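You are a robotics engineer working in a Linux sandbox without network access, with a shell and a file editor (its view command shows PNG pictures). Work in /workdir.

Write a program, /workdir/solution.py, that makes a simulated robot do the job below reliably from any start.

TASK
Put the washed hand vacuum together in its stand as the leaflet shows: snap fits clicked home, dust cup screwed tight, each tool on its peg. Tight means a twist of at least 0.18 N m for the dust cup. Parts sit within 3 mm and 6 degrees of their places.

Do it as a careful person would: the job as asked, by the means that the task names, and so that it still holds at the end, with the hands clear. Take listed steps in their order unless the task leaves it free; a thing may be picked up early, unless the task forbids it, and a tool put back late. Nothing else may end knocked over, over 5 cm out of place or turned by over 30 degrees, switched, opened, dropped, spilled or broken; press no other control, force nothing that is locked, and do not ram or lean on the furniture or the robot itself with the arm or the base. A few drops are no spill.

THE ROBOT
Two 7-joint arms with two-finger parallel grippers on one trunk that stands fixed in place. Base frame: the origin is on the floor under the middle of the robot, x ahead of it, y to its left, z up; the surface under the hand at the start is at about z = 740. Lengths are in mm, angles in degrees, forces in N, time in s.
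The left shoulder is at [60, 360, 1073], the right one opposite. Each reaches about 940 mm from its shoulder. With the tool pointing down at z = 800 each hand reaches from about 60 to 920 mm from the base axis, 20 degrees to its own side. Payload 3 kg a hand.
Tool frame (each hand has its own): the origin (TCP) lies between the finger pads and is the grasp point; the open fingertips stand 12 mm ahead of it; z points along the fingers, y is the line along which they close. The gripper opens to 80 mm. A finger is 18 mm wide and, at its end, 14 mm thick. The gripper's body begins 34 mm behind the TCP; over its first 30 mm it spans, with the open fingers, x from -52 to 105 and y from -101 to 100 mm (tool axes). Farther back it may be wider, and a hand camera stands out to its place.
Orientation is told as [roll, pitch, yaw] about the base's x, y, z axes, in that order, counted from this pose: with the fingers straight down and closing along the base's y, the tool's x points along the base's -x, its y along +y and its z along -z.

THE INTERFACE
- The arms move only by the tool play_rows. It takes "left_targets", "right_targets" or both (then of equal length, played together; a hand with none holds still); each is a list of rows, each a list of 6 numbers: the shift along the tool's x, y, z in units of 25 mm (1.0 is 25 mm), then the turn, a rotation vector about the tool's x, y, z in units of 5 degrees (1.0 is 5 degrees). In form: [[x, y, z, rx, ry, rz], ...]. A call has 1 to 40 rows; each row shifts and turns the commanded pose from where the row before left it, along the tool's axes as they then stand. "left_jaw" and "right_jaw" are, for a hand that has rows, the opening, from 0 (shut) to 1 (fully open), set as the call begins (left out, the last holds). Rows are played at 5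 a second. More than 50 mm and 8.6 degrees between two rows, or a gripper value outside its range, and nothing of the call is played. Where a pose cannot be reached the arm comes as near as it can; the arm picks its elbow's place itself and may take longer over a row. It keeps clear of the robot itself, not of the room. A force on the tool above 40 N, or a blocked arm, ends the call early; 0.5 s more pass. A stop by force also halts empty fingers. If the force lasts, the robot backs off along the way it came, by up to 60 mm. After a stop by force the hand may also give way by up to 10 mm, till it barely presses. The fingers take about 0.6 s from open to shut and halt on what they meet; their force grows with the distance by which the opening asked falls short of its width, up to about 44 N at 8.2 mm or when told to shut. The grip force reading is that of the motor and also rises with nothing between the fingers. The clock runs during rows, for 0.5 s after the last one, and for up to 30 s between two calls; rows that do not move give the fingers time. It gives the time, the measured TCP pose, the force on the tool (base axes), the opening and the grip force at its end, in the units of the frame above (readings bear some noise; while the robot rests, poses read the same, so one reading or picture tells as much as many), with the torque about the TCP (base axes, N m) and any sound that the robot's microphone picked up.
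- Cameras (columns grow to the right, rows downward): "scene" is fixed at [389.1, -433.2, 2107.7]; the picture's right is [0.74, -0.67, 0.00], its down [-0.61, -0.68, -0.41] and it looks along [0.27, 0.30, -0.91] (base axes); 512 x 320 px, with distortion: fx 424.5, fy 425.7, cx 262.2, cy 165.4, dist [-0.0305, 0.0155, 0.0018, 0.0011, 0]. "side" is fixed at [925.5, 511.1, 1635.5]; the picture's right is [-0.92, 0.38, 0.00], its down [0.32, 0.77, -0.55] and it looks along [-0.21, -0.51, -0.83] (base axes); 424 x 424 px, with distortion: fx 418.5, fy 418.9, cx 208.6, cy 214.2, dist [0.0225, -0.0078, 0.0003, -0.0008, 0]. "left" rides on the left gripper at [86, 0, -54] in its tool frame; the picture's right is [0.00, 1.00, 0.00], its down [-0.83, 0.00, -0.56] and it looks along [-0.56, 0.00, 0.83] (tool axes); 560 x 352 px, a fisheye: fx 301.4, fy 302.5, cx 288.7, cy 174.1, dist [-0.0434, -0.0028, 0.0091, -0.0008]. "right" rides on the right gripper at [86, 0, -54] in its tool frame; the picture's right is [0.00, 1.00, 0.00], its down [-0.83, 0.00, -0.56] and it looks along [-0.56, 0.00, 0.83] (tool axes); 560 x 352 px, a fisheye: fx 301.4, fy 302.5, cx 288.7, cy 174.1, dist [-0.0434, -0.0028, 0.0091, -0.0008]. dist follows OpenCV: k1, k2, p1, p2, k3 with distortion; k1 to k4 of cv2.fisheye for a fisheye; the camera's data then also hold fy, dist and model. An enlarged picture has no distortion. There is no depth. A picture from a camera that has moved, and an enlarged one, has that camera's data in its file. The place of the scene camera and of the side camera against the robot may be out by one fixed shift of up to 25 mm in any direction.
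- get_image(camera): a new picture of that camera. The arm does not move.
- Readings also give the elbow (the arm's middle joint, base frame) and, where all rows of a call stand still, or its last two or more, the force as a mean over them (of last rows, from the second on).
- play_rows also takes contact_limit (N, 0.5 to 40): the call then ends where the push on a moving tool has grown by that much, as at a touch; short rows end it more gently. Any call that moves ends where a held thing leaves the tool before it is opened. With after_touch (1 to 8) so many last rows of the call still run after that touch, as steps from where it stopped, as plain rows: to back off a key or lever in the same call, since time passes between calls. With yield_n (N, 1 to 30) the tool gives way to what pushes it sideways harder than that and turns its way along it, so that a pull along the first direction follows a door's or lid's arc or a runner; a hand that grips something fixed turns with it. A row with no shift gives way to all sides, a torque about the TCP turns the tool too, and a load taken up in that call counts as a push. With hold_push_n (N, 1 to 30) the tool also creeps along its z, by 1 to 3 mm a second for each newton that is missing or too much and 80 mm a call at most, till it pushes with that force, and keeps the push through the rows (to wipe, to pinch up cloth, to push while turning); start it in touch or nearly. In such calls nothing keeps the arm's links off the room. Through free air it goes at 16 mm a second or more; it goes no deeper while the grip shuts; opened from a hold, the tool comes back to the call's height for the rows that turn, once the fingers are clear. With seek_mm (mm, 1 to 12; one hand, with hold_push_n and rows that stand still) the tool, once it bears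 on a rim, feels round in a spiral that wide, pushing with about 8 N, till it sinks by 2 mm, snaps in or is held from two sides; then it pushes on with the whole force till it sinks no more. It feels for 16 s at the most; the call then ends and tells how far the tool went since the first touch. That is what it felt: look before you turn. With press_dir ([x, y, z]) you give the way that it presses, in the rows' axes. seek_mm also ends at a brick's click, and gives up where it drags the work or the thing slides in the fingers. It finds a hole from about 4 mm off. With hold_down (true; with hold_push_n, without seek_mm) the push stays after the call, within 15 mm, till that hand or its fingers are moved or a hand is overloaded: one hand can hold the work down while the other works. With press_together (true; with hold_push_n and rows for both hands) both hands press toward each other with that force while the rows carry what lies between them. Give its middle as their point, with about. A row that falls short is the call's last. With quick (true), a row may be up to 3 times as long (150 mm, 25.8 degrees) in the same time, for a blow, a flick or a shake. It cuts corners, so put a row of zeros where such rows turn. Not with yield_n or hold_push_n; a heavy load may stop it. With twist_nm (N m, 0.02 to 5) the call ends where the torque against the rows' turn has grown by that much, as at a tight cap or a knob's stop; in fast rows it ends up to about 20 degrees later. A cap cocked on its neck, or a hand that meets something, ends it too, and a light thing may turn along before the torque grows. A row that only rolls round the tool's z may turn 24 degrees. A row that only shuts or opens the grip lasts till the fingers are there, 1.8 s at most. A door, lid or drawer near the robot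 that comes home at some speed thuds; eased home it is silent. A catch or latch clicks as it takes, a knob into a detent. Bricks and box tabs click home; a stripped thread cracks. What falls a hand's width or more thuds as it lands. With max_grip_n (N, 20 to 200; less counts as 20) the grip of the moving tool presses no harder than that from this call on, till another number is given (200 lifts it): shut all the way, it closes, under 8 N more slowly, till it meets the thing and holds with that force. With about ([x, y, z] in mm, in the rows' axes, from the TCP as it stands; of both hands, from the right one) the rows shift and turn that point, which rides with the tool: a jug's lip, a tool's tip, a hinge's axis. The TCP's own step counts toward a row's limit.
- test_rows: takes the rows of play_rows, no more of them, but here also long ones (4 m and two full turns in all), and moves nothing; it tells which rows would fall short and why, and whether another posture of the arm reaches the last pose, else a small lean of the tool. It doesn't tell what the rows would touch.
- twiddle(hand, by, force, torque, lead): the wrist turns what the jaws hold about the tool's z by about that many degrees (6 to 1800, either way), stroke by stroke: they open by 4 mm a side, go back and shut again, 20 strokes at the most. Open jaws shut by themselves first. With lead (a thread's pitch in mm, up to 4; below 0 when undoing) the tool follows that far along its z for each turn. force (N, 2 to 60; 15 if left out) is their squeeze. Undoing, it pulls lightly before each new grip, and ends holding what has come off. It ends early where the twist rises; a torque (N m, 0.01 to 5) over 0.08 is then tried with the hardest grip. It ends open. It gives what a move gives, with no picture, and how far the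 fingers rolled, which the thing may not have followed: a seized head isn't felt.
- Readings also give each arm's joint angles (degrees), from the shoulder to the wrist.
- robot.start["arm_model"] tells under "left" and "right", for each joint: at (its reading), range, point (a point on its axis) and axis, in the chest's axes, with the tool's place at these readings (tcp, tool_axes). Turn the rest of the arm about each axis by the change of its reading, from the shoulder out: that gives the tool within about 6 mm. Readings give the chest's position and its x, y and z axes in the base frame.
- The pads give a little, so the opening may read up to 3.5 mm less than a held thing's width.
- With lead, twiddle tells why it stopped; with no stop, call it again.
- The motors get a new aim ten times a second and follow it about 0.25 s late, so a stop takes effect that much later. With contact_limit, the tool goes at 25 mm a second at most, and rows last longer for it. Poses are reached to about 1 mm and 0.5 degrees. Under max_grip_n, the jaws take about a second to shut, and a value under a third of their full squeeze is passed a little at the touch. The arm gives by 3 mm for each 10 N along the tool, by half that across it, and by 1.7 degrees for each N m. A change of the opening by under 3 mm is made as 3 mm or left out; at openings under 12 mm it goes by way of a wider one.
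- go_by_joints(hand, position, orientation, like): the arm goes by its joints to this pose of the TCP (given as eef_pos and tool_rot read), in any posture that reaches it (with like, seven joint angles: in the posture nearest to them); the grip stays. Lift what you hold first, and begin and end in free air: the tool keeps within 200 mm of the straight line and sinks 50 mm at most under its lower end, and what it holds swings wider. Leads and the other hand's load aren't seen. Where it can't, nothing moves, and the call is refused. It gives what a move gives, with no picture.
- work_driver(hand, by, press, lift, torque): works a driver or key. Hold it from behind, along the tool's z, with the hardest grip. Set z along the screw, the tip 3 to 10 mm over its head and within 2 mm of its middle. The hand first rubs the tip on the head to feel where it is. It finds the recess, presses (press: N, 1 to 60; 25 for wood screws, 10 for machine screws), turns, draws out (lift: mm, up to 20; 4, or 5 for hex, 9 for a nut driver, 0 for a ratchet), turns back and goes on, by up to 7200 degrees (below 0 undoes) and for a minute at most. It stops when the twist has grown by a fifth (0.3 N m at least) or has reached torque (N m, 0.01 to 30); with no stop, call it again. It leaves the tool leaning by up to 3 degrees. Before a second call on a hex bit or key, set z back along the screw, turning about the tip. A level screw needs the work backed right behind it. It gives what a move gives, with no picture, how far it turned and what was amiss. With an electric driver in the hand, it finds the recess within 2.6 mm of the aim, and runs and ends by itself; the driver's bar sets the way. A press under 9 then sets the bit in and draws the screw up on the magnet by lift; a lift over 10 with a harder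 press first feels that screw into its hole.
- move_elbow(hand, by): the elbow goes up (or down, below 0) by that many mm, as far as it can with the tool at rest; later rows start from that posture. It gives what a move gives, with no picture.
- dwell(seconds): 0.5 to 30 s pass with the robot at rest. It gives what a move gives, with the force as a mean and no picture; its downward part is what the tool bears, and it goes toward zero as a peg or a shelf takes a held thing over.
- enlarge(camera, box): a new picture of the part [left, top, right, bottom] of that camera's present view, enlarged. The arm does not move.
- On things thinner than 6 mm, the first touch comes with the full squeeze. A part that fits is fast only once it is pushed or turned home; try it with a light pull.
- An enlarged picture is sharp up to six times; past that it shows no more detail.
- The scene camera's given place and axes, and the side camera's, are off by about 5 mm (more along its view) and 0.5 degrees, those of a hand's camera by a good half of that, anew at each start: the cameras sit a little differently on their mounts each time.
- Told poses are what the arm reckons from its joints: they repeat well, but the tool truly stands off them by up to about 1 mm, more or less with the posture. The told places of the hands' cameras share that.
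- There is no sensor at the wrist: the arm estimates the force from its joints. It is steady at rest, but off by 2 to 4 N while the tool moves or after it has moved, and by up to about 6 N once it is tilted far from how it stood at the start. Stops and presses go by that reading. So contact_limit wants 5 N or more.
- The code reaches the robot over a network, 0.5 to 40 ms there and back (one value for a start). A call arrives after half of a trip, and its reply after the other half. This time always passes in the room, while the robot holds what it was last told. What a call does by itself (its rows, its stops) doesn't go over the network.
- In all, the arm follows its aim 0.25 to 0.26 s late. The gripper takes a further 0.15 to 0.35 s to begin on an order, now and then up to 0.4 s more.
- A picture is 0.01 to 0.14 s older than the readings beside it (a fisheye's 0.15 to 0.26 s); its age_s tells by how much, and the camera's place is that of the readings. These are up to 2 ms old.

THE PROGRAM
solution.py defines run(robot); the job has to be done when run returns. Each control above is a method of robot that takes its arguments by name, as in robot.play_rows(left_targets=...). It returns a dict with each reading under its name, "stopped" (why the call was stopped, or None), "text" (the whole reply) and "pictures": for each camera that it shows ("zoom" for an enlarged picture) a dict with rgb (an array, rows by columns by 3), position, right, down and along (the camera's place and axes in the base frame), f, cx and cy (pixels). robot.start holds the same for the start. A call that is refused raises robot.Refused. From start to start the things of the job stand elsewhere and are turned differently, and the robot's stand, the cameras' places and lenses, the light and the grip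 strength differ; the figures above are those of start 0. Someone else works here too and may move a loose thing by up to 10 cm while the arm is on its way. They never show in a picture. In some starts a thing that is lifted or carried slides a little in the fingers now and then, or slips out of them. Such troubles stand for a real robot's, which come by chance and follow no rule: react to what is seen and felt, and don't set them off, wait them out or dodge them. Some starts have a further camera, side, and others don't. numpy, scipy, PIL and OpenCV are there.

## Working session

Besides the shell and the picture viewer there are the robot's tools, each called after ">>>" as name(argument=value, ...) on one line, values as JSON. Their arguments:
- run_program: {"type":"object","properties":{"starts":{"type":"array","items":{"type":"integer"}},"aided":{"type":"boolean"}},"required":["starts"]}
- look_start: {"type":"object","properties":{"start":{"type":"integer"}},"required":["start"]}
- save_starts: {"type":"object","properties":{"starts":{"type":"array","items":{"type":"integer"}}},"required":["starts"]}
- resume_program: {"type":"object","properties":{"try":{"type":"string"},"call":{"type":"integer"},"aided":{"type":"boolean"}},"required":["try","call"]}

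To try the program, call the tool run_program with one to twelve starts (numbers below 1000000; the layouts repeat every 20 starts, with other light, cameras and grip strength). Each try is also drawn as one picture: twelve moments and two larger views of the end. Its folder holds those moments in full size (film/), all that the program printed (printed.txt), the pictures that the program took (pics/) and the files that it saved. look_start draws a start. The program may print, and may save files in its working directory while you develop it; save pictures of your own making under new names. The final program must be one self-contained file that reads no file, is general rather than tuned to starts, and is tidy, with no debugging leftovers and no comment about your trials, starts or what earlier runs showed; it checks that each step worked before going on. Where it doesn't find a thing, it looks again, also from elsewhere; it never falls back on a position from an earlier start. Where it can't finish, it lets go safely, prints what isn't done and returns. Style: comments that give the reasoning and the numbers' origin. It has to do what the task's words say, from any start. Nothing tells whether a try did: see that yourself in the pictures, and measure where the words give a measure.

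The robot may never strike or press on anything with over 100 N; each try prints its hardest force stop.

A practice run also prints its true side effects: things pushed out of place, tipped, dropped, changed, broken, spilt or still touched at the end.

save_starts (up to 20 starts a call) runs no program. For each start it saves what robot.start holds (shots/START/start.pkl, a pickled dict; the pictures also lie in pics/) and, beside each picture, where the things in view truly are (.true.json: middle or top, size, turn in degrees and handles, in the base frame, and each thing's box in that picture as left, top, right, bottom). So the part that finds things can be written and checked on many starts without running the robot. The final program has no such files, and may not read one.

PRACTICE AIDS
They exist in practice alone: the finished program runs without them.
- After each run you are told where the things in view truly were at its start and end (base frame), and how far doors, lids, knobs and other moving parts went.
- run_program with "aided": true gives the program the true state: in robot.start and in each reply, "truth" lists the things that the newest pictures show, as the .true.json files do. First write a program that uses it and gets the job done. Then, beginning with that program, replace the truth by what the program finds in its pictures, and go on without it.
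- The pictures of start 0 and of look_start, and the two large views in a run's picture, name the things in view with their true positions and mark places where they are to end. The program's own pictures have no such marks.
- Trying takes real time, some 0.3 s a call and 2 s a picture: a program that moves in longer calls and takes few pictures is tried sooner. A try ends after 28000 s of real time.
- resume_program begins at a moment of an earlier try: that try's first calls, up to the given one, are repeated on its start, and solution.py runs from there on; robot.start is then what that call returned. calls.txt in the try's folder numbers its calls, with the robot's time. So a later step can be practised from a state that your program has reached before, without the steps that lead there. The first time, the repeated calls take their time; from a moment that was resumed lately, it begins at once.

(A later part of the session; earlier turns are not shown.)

>>> run_program(starts=[100,101,102,103,104,105,106,107,108,109], aided=true)

```text
start 100: the program ran to its end; ended at 47 s after 28 calls; force stops 0; side effects: none; picture: runs/023_start100/film.png
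truly, at the start (base frame, mm): battery pack middle [825.0, 357.0, 780.0], turned 67.0 degrees; sealing ring middle [761.0, 221.0, 760.0], turned -84.0 degrees; foam sleeve middle [666.0, 312.0, 764.0], turned -84.0 degrees; mesh strainer middle [664.0, 199.0, 768.0], turned -160.0 degrees; extension tube middle [819.0, -249.0, 796.0], turned -167.0 degrees; crevice nozzle middle [785.0, -319.0, 788.0], turned -13.0 degrees; dusting brush middle [717.0, -256.0, 772.0], turned 91.0 degrees; mattress nozzle middle [891.0, -448.0, 769.0], turned -29.0 degrees; motor unit middle [728.0, 305.0, 770.0], turned 150.0 degrees; pleated filter middle [830.0, 263.0, 758.0], turned -5.0 degrees; dust cup middle [845.0, -308.0, 771.0], turned 98.0 degrees; nose cone middle [652.0, -302.0, 765.0], turned -91.0 degrees; vacuum parts tray middle [756.0, 271.0, 751.0], turned -84.0 degrees; nozzle tray middle [753.0, -330.0, 745.0], turned -90.0 degrees; vacuum stand middle [778.0, -30.0, 763.0], turned -90.0 degrees
truly, at the end (base frame, mm): battery pack middle [825.0, 357.0, 780.0], turned 67.0 degrees; sealing ring middle [761.0, 221.0, 760.0], turned -84.0 degrees; foam sleeve middle [666.0, 312.0, 764.0], turned -84.0 degrees; mesh strainer middle [664.0, 199.0, 768.0], turned -160.0 degrees; extension tube middle [819.0, -249.0, 796.0], turned -167.0 degrees; crevice nozzle middle [785.0, -319.0, 788.0], turned -13.0 degrees; dusting brush middle [717.0, -256.0, 772.0], turned 91.0 degrees; mattress nozzle middle [891.0, -448.0, 769.0], turned -29.0 degrees; motor unit middle [728.0, 305.0, 770.0], turned 150.0 degrees; pleated filter middle [830.0, 263.0, 758.0], turned -5.0 degrees; dust cup middle [845.0, -308.0, 771.0], turned 98.0 degrees; nose cone middle [652.0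, -302.0, 765.0], turned -91.0 degrees

start 101: the program ran to its end; ended at 46 s after 28 calls; force stops 0; side effects: none; picture: runs/023_start101/film.png
truly, at the start (base frame, mm): battery pack middle [729.0, 269.0, 780.0], turned 9.0 degrees; sealing ring middle [633.0, 155.0, 760.0], turned -94.0 degrees; foam sleeve middle [550.0, 277.0, 764.0], turned 79.0 degrees; mesh strainer middle [528.0, 221.0, 768.0], turned 22.0 degrees; extension tube middle [645.0, -529.0, 796.0], turned 168.0 degrees; crevice nozzle middle [561.0, -394.0, 788.0], turned -64.0 degrees; dusting brush middle [623.0, -472.0, 772.0], turned -64.0 degrees; mattress nozzle middle [649.0, -379.0, 775.0], turned 37.0 degrees; motor unit middle [640.0, 255.0, 787.0], turned -94.0 degrees; pleated filter middle [749.0, 193.0, 758.0], turned -119.0 degrees; dust cup middle [715.0, -371.0, 770.0], turned -38.0 degrees; nose cone middle [751.0, -510.0, 765.0], turned 91.0 degrees; vacuum parts tray middle [637.0, 205.0, 751.0], turned -94.0 degrees; vacuum stand middle [678.0, -130.0, 763.0], turned -90.0 degrees; nozzle tray middle [666.0, -441.0, 745.0], turned -84.0 degrees
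truly, at the end (base frame, mm): battery pack middle [729.0, 269.0, 780.0], turned 9.0 degrees; sealing ring middle [633.0, 155.0, 760.0], turned -94.0 degrees; foam sleeve middle [550.0, 277.0, 764.0], turned 79.0 degrees; mesh strainer middle [528.0, 221.0, 768.0], turned 22.0 degrees; extension tube middle [645.0, -529.0, 796.0], turned 168.0 degrees; crevice nozzle middle [561.0, -394.0, 788.0], turned -64.0 degrees; dusting brush middle [623.0, -472.0, 772.0], turned -64.0 degrees; mattress nozzle middle [649.0, -379.0, 775.0], turned 37.0 degrees; motor unit middle [640.0, 255.0, 787.0], turned -94.0 degrees; pleated filter middle [749.0, 193.0, 758.0], turned -119.0 degrees; dust cup middle [715.0, -371.0, 770.0], turned -38.0 degrees; nose cone middle [751.0, -510.0, 765.0], turned 91.0 degrees; nozzle tray middle [666.0, -441.0, 745.0], turned -84.0 degrees; vacuum parts tray middle [637.0, 205.0, 751.0], turned -94.0 degrees

start 102: the program ran to its end; ended at 48 s after 28 calls; force stops 0; side effects: none; picture: runs/023_start102/film.png
truly, at the start (base frame, mm): battery pack middle [729.0, 394.0, 780.0], turned -137.0 degrees; sealing ring middle [633.0, 319.0, 760.0], turned -85.0 degrees; foam sleeve middle [540.0, 412.0, 764.0], turned -85.0 degrees; mesh strainer middle [565.0, 349.0, 768.0], turned -66.0 degrees; extension tube middle [683.0, -294.0, 796.0], turned -95.0 degrees; crevice nozzle middle [755.0, -212.0, 788.0], turned -156.0 degrees; dusting brush middle [552.0, -317.0, 772.0], turned -24.0 degrees; mattress nozzle middle [627.0, -218.0, 775.0], turned -136.0 degrees; motor unit middle [605.0, 435.0, 770.0], turned -4.0 degrees; pleated filter middle [578.0, 281.0, 758.0], turned 174.0 degrees; dust cup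 middle [723.0, -151.0, 770.0], turned -63.0 degrees; nose cone middle [550.0, -198.0, 765.0], turned 102.0 degrees; vacuum parts tray middle [629.0, 369.0, 751.0], turned -85.0 degrees; vacuum stand middle [678.0, 70.0, 763.0], turned -90.0 degrees; nozzle tray middle [653.0, -230.0, 745.0], turned -90.0 degrees
truly, at the end (base frame, mm): battery pack middle [729.0, 394.0, 780.0], turned -137.0 degrees; sealing ring middle [633.0, 319.0, 760.0], turned -85.0 degrees; foam sleeve middle [540.0, 412.0, 764.0], turned -85.0 degrees; mesh strainer middle [565.0, 349.0, 768.0], turned -66.0 degrees; extension tube middle [683.0, -294.0, 796.0], turned -95.0 degrees; crevice nozzle middle [755.0, -212.0, 788.0], turned -156.0 degrees; dusting brush middle [552.0, -317.0, 772.0], turned -24.0 degrees; mattress nozzle middle [627.0, -218.0, 775.0], turned -136.0 degrees; motor unit middle [605.0, 435.0, 770.0], turned -4.0 degrees; pleated filter middle [578.0, 281.0, 758.0], turned 174.0 degrees; dust cup middle [723.0, -151.0, 770.0], turned -63.0 degrees; nose cone middle [550.0, -198.0, 765.0], turned 102.0 degrees; vacuum parts tray middle [629.0, 369.0, 751.0], turned -85.0 degrees; nozzle tray middle [653.0, -230.0, 745.0], turned -90.0 degrees

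start 103: the program ran to its end; ended at 47 s after 28 calls; force stops 0; side effects: none; picture: runs/023_start103/film.png
truly, at the start (base frame, mm): battery pack middle [839.0, 331.0, 780.0], turned -95.0 degrees; sealing ring middle [746.0, 239.0, 760.0], turned -95.0 degrees; foam sleeve middle [656.0, 354.0, 764.0], turned 43.0 degrees; mesh strainer middle [652.0, 284.0, 768.0], turned 47.0 degrees; extension tube middle [778.0, -355.0, 796.0], turned -86.0 degrees; crevice nozzle middle [686.0, -297.0, 788.0], turned -77.0 degrees; dusting brush middle [690.0, -428.0, 772.0], turned -114.0 degrees; mattress nozzle middle [797.0, -285.0, 775.0], turned -79.0 degrees; motor unit middle [736.0, 356.0, 770.0], turned -178.0 degrees; pleated filter middle [801.0, 222.0, 758.0], turned 27.0 degrees; dust cup middle [875.0, -298.0, 782.0], turned -91.0 degrees; nose cone middle [873.0, -398.0, 765.0], turned -91.0 degrees; vacuum stand middle [778.0, -30.0, 763.0], turned -90.0 degrees; vacuum parts tray middle [750.0, 288.0, 751.0], turned -95.0 degrees; nozzle tray middle [789.0, -346.0, 745.0], turned -91.0 degrees
truly, at the end (base frame, mm): battery pack middle [839.0, 331.0, 780.0], turned -95.0 degrees; sealing ring middle [746.0, 239.0, 760.0], turned -95.0 degrees; foam sleeve middle [656.0, 354.0, 764.0], turned 43.0 degrees; mesh strainer middle [652.0, 284.0, 768.0], turned 47.0 degrees; extension tube middle [778.0, -355.0, 796.0], turned -86.0 degrees; crevice nozzle middle [686.0, -297.0, 788.0], turned -77.0 degrees; dusting brush middle [690.0, -428.0, 772.0], turned -114.0 degrees; mattress nozzle middle [797.0, -285.0, 775.0], turned -79.0 degrees; motor unit middle [736.0, 356.0, 770.0], turned -178.0 degrees; pleated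 filter middle [801.0, 222.0, 758.0], turned 27.0 degrees; dust cup middle [875.0, -298.0, 782.0], turned -91.0 degrees; nose cone middle [873.0, -398.0, 765.0], turned -91.0 degrees

start 104: the program ran to its end; ended at 46 s after 28 calls; force stops 0; side effects: none; picture: runs/023_start104/film.png
truly, at the start (base frame, mm): battery pack middle [832.0, 272.0, 780.0], turned -114.0 degrees; sealing ring middle [728.0, 236.0, 760.0], turned -100.0 degrees; foam sleeve middle [680.0, 367.0, 764.0], turned 97.0 degrees; mesh strainer middle [671.0, 274.0, 768.0], turned -75.0 degrees; extension tube middle [631.0, -256.0, 796.0], turned 122.0 degrees; crevice nozzle middle [685.0, -295.0, 788.0], turned -176.0 degrees; dusting brush middle [755.0, -278.0, 772.0], turned -86.0 degrees; mattress nozzle middle [764.0, -332.0, 775.0], turned 78.0 degrees; motor unit middle [746.0, 334.0, 787.0], turned -100.0 degrees; pleated filter middle [815.0, 348.0, 758.0], turned -9.0 degrees; dust cup middle [815.0, -283.0, 771.0], turned -132.0 degrees; nose cone middle [833.0, -396.0, 765.0], turned -89.0 degrees; vacuum stand middle [778.0, -30.0, 763.0], turned -90.0 degrees; nozzle tray middle [748.0, -347.0, 745.0], turned -89.0 degrees; vacuum parts tray middle [737.0, 285.0, 751.0], turned -100.0 degrees
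truly, at the end (base frame, mm): battery pack middle [832.0, 272.0, 780.0], turned -114.0 degrees; sealing ring middle [728.0, 236.0, 760.0], turned -100.0 degrees; foam sleeve middle [680.0, 367.0, 764.0], turned 97.0 degrees; mesh strainer middle [671.0, 274.0, 768.0], turned -75.0 degrees; extension tube middle [631.0, -256.0, 796.0], turned 122.0 degrees; crevice nozzle middle [685.0, -295.0, 788.0], turned -176.0 degrees; dusting brush middle [755.0, -278.0, 772.0], turned -86.0 degrees; mattress nozzle middle [764.0, -332.0, 775.0], turned 78.0 degrees; motor unit middle [746.0, 334.0, 787.0], turned -100.0 degrees; pleated filter middle [815.0, 348.0, 758.0], turned -9.0 degrees; dust cup middle [815.0, -283.0, 771.0], turned -132.0 degrees; nose cone middle [833.0, -396.0, 765.0], turned -89.0 degrees

start 105: the program ran to its end; ended at 45 s after 28 calls; force stops 0; side effects: none; picture: runs/023_start105/film.png
truly, at the start (base frame, mm): battery pack middle [812.0, 320.0, 780.0], turned -122.0 degrees; sealing ring middle [718.0, 221.0, 760.0], turned -89.0 degrees; foam sleeve middle [653.0, 335.0, 764.0], turned -4.0 degrees; mesh strainer middle [609.0, 207.0, 768.0], turned -56.0 degrees; extension tube middle [694.0, -436.0, 796.0], turned 168.0 degrees; crevice nozzle middle [601.0, -368.0, 788.0], turned -43.0 degrees; dusting brush middle [619.0, -429.0, 772.0], turned -176.0 degrees; mattress nozzle middle [720.0, -378.0, 775.0], turned 64.0 degrees; motor unit middle [716.0, 321.0, 787.0], turned -89.0 degrees; pleated filter middle [830.0, 199.0, 758.0], turned 62.0 degrees; dust cup middle [801.0, -328.0, 782.0], turned -89.0 degrees; nose cone middle [821.0, -442.0, 765.0], turned 17.0 degrees; vacuum parts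 tray middle [717.0, 271.0, 751.0], turned -89.0 degrees; nozzle tray middle [717.0, -380.0, 745.0], turned -89.0 degrees; vacuum stand middle [728.0, -80.0, 763.0], turned -90.0 degrees
truly, at the end (base frame, mm): battery pack middle [812.0, 320.0, 780.0], turned -122.0 degrees; sealing ring middle [718.0, 221.0, 760.0], turned -89.0 degrees; foam sleeve middle [653.0, 335.0, 764.0], turned -4.0 degrees; mesh strainer middle [609.0, 207.0, 768.0], turned -56.0 degrees; extension tube middle [694.0, -436.0, 796.0], turned 168.0 degrees; crevice nozzle middle [601.0, -368.0, 788.0], turned -43.0 degrees; dusting brush middle [619.0, -429.0, 772.0], turned -176.0 degrees; mattress nozzle middle [720.0, -378.0, 775.0], turned 64.0 degrees; motor unit middle [716.0, 321.0, 787.0], turned -89.0 degrees; pleated filter middle [830.0, 199.0, 758.0], turned 62.0 degrees; dust cup middle [801.0, -328.0, 782.0], turned -89.0 degrees; nose cone middle [821.0, -442.0, 765.0], turned 17.0 degrees; nozzle tray middle [717.0, -380.0, 745.0], turned -89.0 degrees

start 106: the program ran to its end; ended at 45 s after 28 calls; force stops 0; side effects: none; picture: runs/023_start106/film.png
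truly, at the start (base frame, mm): battery pack middle [754.0, 280.0, 780.0], turned -85.0 degrees; sealing ring middle [679.0, 173.0, 760.0], turned -85.0 degrees; foam sleeve middle [780.0, 227.0, 764.0], turned 94.0 degrees; mesh strainer middle [579.0, 200.0, 768.0], turned 0.0 degrees; extension tube middle [669.0, -325.0, 796.0], turned -95.0 degrees; crevice nozzle middle [548.0, -305.0, 788.0], turned -15.0 degrees; dusting brush middle [586.0, -467.0, 772.0], turned 102.0 degrees; mattress nozzle middle [607.0, -383.0, 775.0], turned 151.0 degrees; motor unit middle [688.0, 255.0, 771.0], turned 5.0 degrees; pleated filter middle [658.0, 307.0, 758.0], turned -100.0 degrees; dust cup middle [727.0, -350.0, 770.0], turned -106.0 degrees; nose cone middle [682.0, -461.0, 765.0], turned -136.0 degrees; vacuum parts tray middle [674.0, 223.0, 751.0], turned -85.0 degrees; vacuum stand middle [678.0, -80.0, 763.0], turned -90.0 degrees; nozzle tray middle [633.0, -396.0, 745.0], turned -92.0 degrees
truly, at the end (base frame, mm): battery pack middle [754.0, 280.0, 780.0], turned -85.0 degrees; sealing ring middle [679.0, 173.0, 760.0], turned -85.0 degrees; foam sleeve middle [780.0, 227.0, 764.0], turned 94.0 degrees; mesh strainer middle [579.0, 200.0, 768.0], turned 0.0 degrees; extension tube middle [669.0, -325.0, 796.0], turned -95.0 degrees; crevice nozzle middle [548.0, -305.0, 788.0], turned -15.0 degrees; dusting brush middle [586.0, -467.0, 772.0], turned 102.0 degrees; mattress nozzle middle [607.0, -383.0, 775.0], turned 151.0 degrees; motor unit middle [688.0, 255.0, 771.0], turned 5.0 degrees; pleated filter middle [658.0, 307.0, 758.0], turned -100.0 degrees; dust cup middle [727.0, -350.0, 770.0], turned -106.0 degrees; nose cone middle [682.0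, -461.0, 765.0], turned -136.0 degrees; nozzle tray middle [633.0, -396.0, 745.0], turned -92.0 degrees

start 107: the program ran to its end; ended at 46 s after 28 calls; force stops 0; side effects: none; picture: runs/023_start107/film.png
truly, at the start (base frame, mm): battery pack middle [740.0, 366.0, 780.0], turned -91.0 degrees; sealing ring middle [654.0, 267.0, 760.0], turned -91.0 degrees; foam sleeve middle [543.0, 388.0, 764.0], turned 73.0 degrees; mesh strainer middle [583.0, 284.0, 768.0], turned -116.0 degrees; extension tube middle [609.0, -340.0, 796.0], turned 91.0 degrees; crevice nozzle middle [648.0, -277.0, 788.0], turned -119.0 degrees; dusting brush middle [547.0, -356.0, 772.0], turned 85.0 degrees; mattress nozzle middle [641.0, -199.0, 775.0], turned 81.0 degrees; motor unit middle [623.0, 367.0, 770.0], turned -40.0 degrees; pleated filter middle [719.0, 248.0, 758.0], turned 50.0 degrees; dust cup middle [727.0, -257.0, 770.0], turned -127.0 degrees; nose cone middle [693.0, -360.0, 765.0], turned 84.0 degrees; vacuum parts tray middle [655.0, 317.0, 751.0], turned -91.0 degrees; vacuum stand middle [678.0, 20.0, 763.0], turned -90.0 degrees; nozzle tray middle [650.0, -288.0, 745.0], turned -92.0 degrees
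truly, at the end (base frame, mm): battery pack middle [740.0, 366.0, 780.0], turned -91.0 degrees; sealing ring middle [654.0, 267.0, 760.0], turned -91.0 degrees; foam sleeve middle [543.0, 388.0, 764.0], turned 73.0 degrees; mesh strainer middle [583.0, 284.0, 768.0], turned -116.0 degrees; extension tube middle [609.0, -340.0, 796.0], turned 91.0 degrees; crevice nozzle middle [648.0, -277.0, 788.0], turned -119.0 degrees; dusting brush middle [547.0, -356.0, 772.0], turned 85.0 degrees; mattress nozzle middle [641.0, -199.0, 775.0], turned 81.0 degrees; motor unit middle [623.0, 367.0, 770.0], turned -40.0 degrees; pleated filter middle [719.0, 248.0, 758.0], turned 50.0 degrees; dust cup middle [727.0, -257.0, 770.0], turned -127.0 degrees; nose cone middle [693.0, -360.0, 765.0], turned 84.0 degrees; vacuum parts tray middle [655.0, 317.0, 751.0], turned -91.0 degrees; nozzle tray middle [650.0, -288.0, 745.0], turned -92.0 degrees

start 108: the program ran to its end; ended at 46 s after 28 calls; force stops 0; side effects: none; picture: runs/023_start108/film.png
truly, at the start (base frame, mm): battery pack middle [776.0, 239.0, 780.0], turned -89.0 degrees; sealing ring middle [693.0, 138.0, 760.0], turned -89.0 degrees; foam sleeve middle [589.0, 236.0, 764.0], turned -143.0 degrees; mesh strainer middle [582.0, 176.0, 768.0], turned -178.0 degrees; extension tube middle [702.0, -438.0, 796.0], turned 24.0 degrees; crevice nozzle middle [716.0, -361.0, 788.0], turned 172.0 degrees; dusting brush middle [591.0, -499.0, 772.0], turned 14.0 degrees; mattress nozzle middle [730.0, -516.0, 775.0], turned -179.0 degrees; motor unit middle [691.0, 238.0, 787.0], turned -89.0 degrees; pleated filter middle [777.0, 118.0, 758.0], turned 47.0 degrees; dust cup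 middle [773.0, -402.0, 770.0], turned 18.0 degrees; nose cone middle [792.0, -480.0, 765.0], turned -91.0 degrees; nozzle tray middle [708.0, -430.0, 745.0], turned -91.0 degrees; vacuum stand middle [728.0, -130.0, 763.0], turned -90.0 degrees; vacuum parts tray middle [692.0, 188.0, 751.0], turned -89.0 degrees
truly, at the end (base frame, mm): battery pack middle [776.0, 239.0, 780.0], turned -89.0 degrees; sealing ring middle [693.0, 138.0, 760.0], turned -89.0 degrees; foam sleeve middle [589.0, 236.0, 764.0], turned -143.0 degrees; mesh strainer middle [582.0, 176.0, 768.0], turned -178.0 degrees; extension tube middle [702.0, -438.0, 796.0], turned 24.0 degrees; crevice nozzle middle [716.0, -361.0, 788.0], turned 172.0 degrees; dusting brush middle [591.0, -499.0, 772.0], turned 14.0 degrees; mattress nozzle middle [730.0, -516.0, 775.0], turned -179.0 degrees; motor unit middle [691.0, 238.0, 787.0], turned -89.0 degrees; pleated filter middle [777.0, 118.0, 758.0], turned 47.0 degrees; dust cup middle [773.0, -402.0, 770.0], turned 18.0 degrees; nose cone middle [792.0, -480.0, 765.0], turned -91.0 degrees; nozzle tray middle [708.0, -430.0, 745.0], turned -91.0 degrees

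start 109: the program ran to its end; ended at 46 s after 28 calls; force stops 0; side effects: none; picture: runs/023_start109/film.png
truly, at the start (base frame, mm): battery pack middle [753.0, 224.0, 780.0], turned -95.0 degrees; sealing ring middle [660.0, 132.0, 760.0], turned -95.0 degrees; foam sleeve middle [581.0, 255.0, 764.0], turned 1.0 degrees; mesh strainer middle [741.0, 93.0, 768.0], turned -128.0 degrees; extension tube middle [630.0, -444.0, 796.0], turned -173.0 degrees; crevice nozzle middle [605.0, -345.0, 788.0], turned -176.0 degrees; dusting brush middle [576.0, -460.0, 772.0], turned 41.0 degrees; mattress nozzle middle [679.0, -407.0, 775.0], turned -30.0 degrees; motor unit middle [669.0, 232.0, 787.0], turned -95.0 degrees; pleated filter middle [740.0, 171.0, 758.0], turned -101.0 degrees; dust cup middle [746.0, -368.0, 782.0], turned -87.0 degrees; nose cone middle [767.0, -435.0, 765.0], turned -81.0 degrees; vacuum stand middle [678.0, -130.0, 763.0], turned -90.0 degrees; vacuum parts tray middle [664.0, 182.0, 751.0], turned -95.0 degrees; nozzle tray middle [664.0, -423.0, 745.0], turned -87.0 degrees
truly, at the end (base frame, mm): battery pack middle [753.0, 224.0, 780.0], turned -95.0 degrees; sealing ring middle [660.0, 132.0, 760.0], turned -95.0 degrees; foam sleeve middle [581.0, 255.0, 764.0], turned 1.0 degrees; mesh strainer middle [741.0, 93.0, 768.0], turned -128.0 degrees; extension tube middle [630.0, -444.0, 796.0], turned -173.0 degrees; crevice nozzle middle [605.0, -345.0, 788.0], turned -176.0 degrees; dusting brush middle [576.0, -460.0, 772.0], turned 41.0 degrees; mattress nozzle middle [679.0, -407.0, 775.0], turned -30.0 degrees; motor unit middle [669.0, 232.0, 787.0], turned -95.0 degrees; pleated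 filter middle [740.0, 171.0, 758.0], turned -101.0 degrees; dust cup middle [746.0, -368.0, 782.0], turned -87.0 degrees; nose cone middle [767.0, -435.0, 765.0], turned -81.0 degrees; nozzle tray middle [664.0, -423.0, 745.0], turned -87.0 degrees
```

```bash
cd /workdir; ls; ls src dev; cat src/10_geometry.py src/20_solids.py
```

```text
dev
last.sh
m2.py
mont.py
pics
runs
shots
solution.py
src
start0
v
dev:
base0.py
meas.py
meas2.py
meas3.py
meas4.py
meas5.py
mont.py
outlines.py
t_kin.py
tmpdefs.py

src:
10_geometry.py
20_solids.py
30_views.py
40_kinematics.py
import itertools
import math

import cv2
import numpy as np
from scipy.ndimage import maximum_filter
from scipy.spatial.transform import Rotation

# ======================================================================================
# Poses: 4 x 4 matrices, lengths in mm, angles in degrees
# ======================================================================================

X, Y, Z = np.eye(3)


def unit(v):
    return v / np.maximum(np.linalg.norm(v, axis=-1, keepdims=True), 1e-9)


def pose(axes=np.eye(3), at=(0, 0, 0)):
    T = np.eye(4)
    T[:3, :3], T[:3, 3] = axes, at
    return T


def shift(*v):
    return pose(at=v[0] if len(v) == 1 else v)


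def turn(axis, degrees):
    return pose(Rotation.from_rotvec(np.asarray(axis) * math.radians(degrees)).as_matrix())


def inverse(T):
    return pose(T[:3, :3].T, -T[:3, :3].T @ T[:3, 3])


def apply(T, points):
    return points @ T[:3, :3].T + T[:3, 3]


def about(T, centre):
    """The motion T, its turn taken round `centre`."""
    return shift(centre) @ T @ shift(-np.asarray(centre))


def nudge(step):
    """A small motion from six numbers: a shift in mm, then a rotation vector in radians."""
    return pose(Rotation.from_rotvec(step[3:]).as_matrix(), step[:3])


def rotvec(axes):
    return Rotation.from_matrix(axes).as_rotvec()


def angle(a, b):
    return math.degrees(math.acos(np.clip(unit(a) @ unit(b), -1, 1)))


def swing(a, b):
    """The shortest turn that takes direction a to direction b."""
    return turn(unit(np.cross(a, b)), angle(a, b))


def heading(v):
    return math.degrees(math.atan2(v[1], v[0]))


def apart(A, B):
    """Distance and angle between two poses."""
    return (np.linalg.norm(A[:3, 3] - B[:3, 3]),
            math.degrees(np.linalg.norm(rotvec(A[:3, :3].T @ B[:3, :3]))))


def between(A, B, share):
    return pose(A[:3, :3] @ Rotation.from_rotvec(share * rotvec(A[:3, :3].T @ B[:3, :3])).as_matrix(),
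                A[:3, 3] + share * (B[:3, 3] - A[:3, 3]))


# ======================================================================================
# Shapes
# ======================================================================================

class Solid:
    """A turned body round the z axis.

    The outline is a closed list of (radius, height, paint), running up the outside and down the
    inside; the paint is that of the band that begins there. Two more numbers in a row pull that
    section apart along x and y into a rounded rectangle (flat nozzles, plates).
    """
    CELL, PAD = 0.25, 8.0       # grid and border of the distance map of the section

    def __init__(self, outline, at=(0, 0, 0), spacing=1.5):
        self.at = np.array(at, float)
        self.rows = np.array([(r, z, *(more or (0, 0))) for r, z, _, *more in outline], float)
        self.paints = [row[2] for row in outline]
        self._map_section()
        self._sample_surface(spacing)

    def _map_section(self):
        r, z = self.rows[:, 0], self.rows[:, 1]
        self.floor = z.min() - self.PAD
        size = np.array([z.max() + self.PAD - self.floor, r.max() + 2 * self.PAD]) / self.CELL
        mask = np.zeros(size.astype(int) + 1, np.uint8)
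        # The section is drawn across the axis, so that the axis doesn't count as a surface.
        corners = np.c_[np.where(r > 0, r + self.PAD, 0), z - self.floor] / self.CELL
        cv2.fillPoly(mask, [np.round(corners).astype(np.int32)], 1)
        outside, inside = (cv2.distanceTransform(m, cv2.DIST_L2, 5) for m in (1 - mask, mask))
        self.section = (outside - np.maximum(inside - 1, 0)) * self.CELL
        outer = self.rows[r > 0]
        self.stretch = outer[np.argsort(outer[:, 1], kind="stable")][:, 1:] if outer[:, 2:].any() else None

    def distance(self, points):
        """Distance of points from the surface, below zero inside."""
        x, y, z = np.moveaxis(points - self.at, -1, 0)
        if self.stretch is not None:
            heights, along_x, along_y = self.stretch.T
            x = np.maximum(np.abs(x) - np.interp(z, heights, along_x), 0)
            y = np.maximum(np.abs(y) - np.interp(z, heights, along_y), 0)
        row, col = (z - self.floor) / self.CELL, (np.hypot(x, y) + self.PAD) / self.CELL
        i, j = np.clip(row, 0, self.section.shape[0] - 1), np.minimum(col, self.section.shape[1] - 1)
        near = self.section[(i + 0.5).astype(int), (j + 0.5).astype(int)]
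        beyond = np.hypot(row - i, col - j) * self.CELL
        return np.where(beyond > 0, np.maximum(np.hypot(near, beyond), near + 0.8 * beyond), near)

    def _sample_surface(self, spacing):
        """Points on the edges of a fine mesh, each with the normals of the two faces that meet there."""
        quarter = np.linspace(0, 90, 13)
        phi = np.radians(np.concatenate([quarter + 90 * k for k in range(4)]))
        corner = np.repeat([[1, 1], [-1, 1], [-1, -1], [1, -1]], len(quarter), axis=0)
        ray = np.c_[np.cos(phi), np.sin(phi)]
        mesh = np.array([np.c_[r * ray + corner * (max(ex, 1e-3), max(ey, 1e-3)), np.full(len(phi), z)]
                         for r, z, ex, ey in self.rows]) + self.at
        round_ = np.roll(mesh, -1, 1) - mesh
        up = np.roll(mesh, -1, 0) - mesh
        normal = unit(np.cross(unit(round_) + unit(np.roll(round_, -1, 0)), up + np.roll(up, -1, 1)))
        edges, faces = [], []
        for i, (r, *_) in enumerate(self.rows):
            if r > 0:
                length = np.r_[0, np.cumsum(np.linalg.norm(round_[i], axis=1))]
                s = np.arange(spacing / 2, length[-1], spacing)
                k = np.searchsorted(length, s) - 1
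                tangent = unit(round_[i, k])
                sharp = (np.sum(normal[i, k] * normal[i - 1, k], 1) < math.cos(math.radians(28))) \
                    | (self.paints[i] != self.paints[i - 1])
                edges.append((mesh[i, k] + tangent * (s - length[k])[:, None], tangent,
                              normal[i, k], normal[i - 1, k], sharp, np.full(len(k), i)))
            if r > 0 or self.rows[(i + 1) % len(self.rows), 0] > 0:
                count = math.ceil(np.linalg.norm(up[i], axis=1).max() / spacing)
                for share in (np.arange(count) + 0.5) / count:
                    points = mesh[i] + share * up[i]
                    edges.append((points, unit(up[i]), normal[i], np.roll(normal[i], 1, 0),
                                  np.zeros(len(phi), bool), np.full(len(phi), i + share)))
                    for part in np.arange(0.5, 8) / 8:
                        faces.append((points + part * (round_[i] + share * (np.roll(up[i], -1, 0) - up[i])),
                                      normal[i], np.full(len(phi), PAINT_NAMES.index(self.paints[i])),
                                      np.linalg.norm(round_[i] * (1 - share) + round_[(i + 1) % len(mesh)] * share, axis=1)
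                                      * np.linalg.norm(up[i], axis=1) / count))
        self.edges = [np.concatenate(column) for column in zip(*edges)]
        self.faces = [np.concatenate(column) for column in zip(*faces)]


class Shape:
    """One or more solids that make up a thing."""

    def __init__(self, *solids):
        self.solids = solids
        self.edge_at, self.tangent, self.normal_a, self.normal_b, self.sharp, self.row = (
            np.concatenate(column) for column in zip(*(s.edges for s in solids)))
        at, normal, paint, area = (np.concatenate(column) for column in zip(*(s.faces for s in solids)))
        # 1200 points spread by area serve for colours and for clearances.
        pick = np.searchsorted(np.cumsum(area) / area.sum(), np.random.default_rng(0).random(1200))
        self.skin, self.skin_normal, self.skin_paint = at[pick], normal[pick], paint[pick]
        low, high = self.edge_at.min(0), self.edge_at.max(0)
        self.middle, self.height = (low + high) / 2, high[2]
        self.bound = np.linalg.norm(self.edge_at - self.middle, axis=1).max()
        self.radius = np.hypot(*self.edge_at[:, :2].T).max()
        self.round = len(solids) == 1 and solids[0].stretch is None
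        self.templates = {}

    def distance(self, points):
        return np.min([s.distance(points) for s in self.solids], axis=0)

    def blocks(self, points, eye):
        """Which of the points the shape hides from the eye (all in its own frame)."""
        ray = unit(eye - points)
        along = np.sum((self.middle - points) * ray, 1)
        half = np.sqrt(np.maximum(self.bound ** 2 - np.sum((self.middle - points) ** 2, 1) + along ** 2, 0))
        go, stop = np.maximum(along - half, 0.8), np.minimum(along + half, np.linalg.norm(eye - points, axis=1))
        hidden = np.zeros(len(points), bool)
        live = np.flatnonzero(go < stop)
        while len(live):
            gap = self.distance(points[live] + go[live, None] * ray[live])
            hidden[live[gap < -0.2]] = True
            go[live] += np.maximum(0.8 * gap, 1.0)
            live = live[(gap >= -0.2) & (go[live] < stop[live])]
        return hidden

    def edges_seen_from(self, eye):
        """Indices of the edge points that show: outlines, creases and changes of paint."""
        sight = eye - self.edge_at
        a, b = np.sum(sight * self.normal_a, 1) > 0, np.sum(sight * self.normal_b, 1) > 0
        index = np.flatnonzero((a != b) | (self.sharp & a))
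        return index[~self.blocks(self.edge_at[index], eye)]

    def skin_seen_from(self, eye):
        facing = np.sum(unit(eye - self.skin) * self.skin_normal, 1)
        index = np.flatnonzero(facing > 0.35)
        return index[~self.blocks(self.skin[index], eye)]
```

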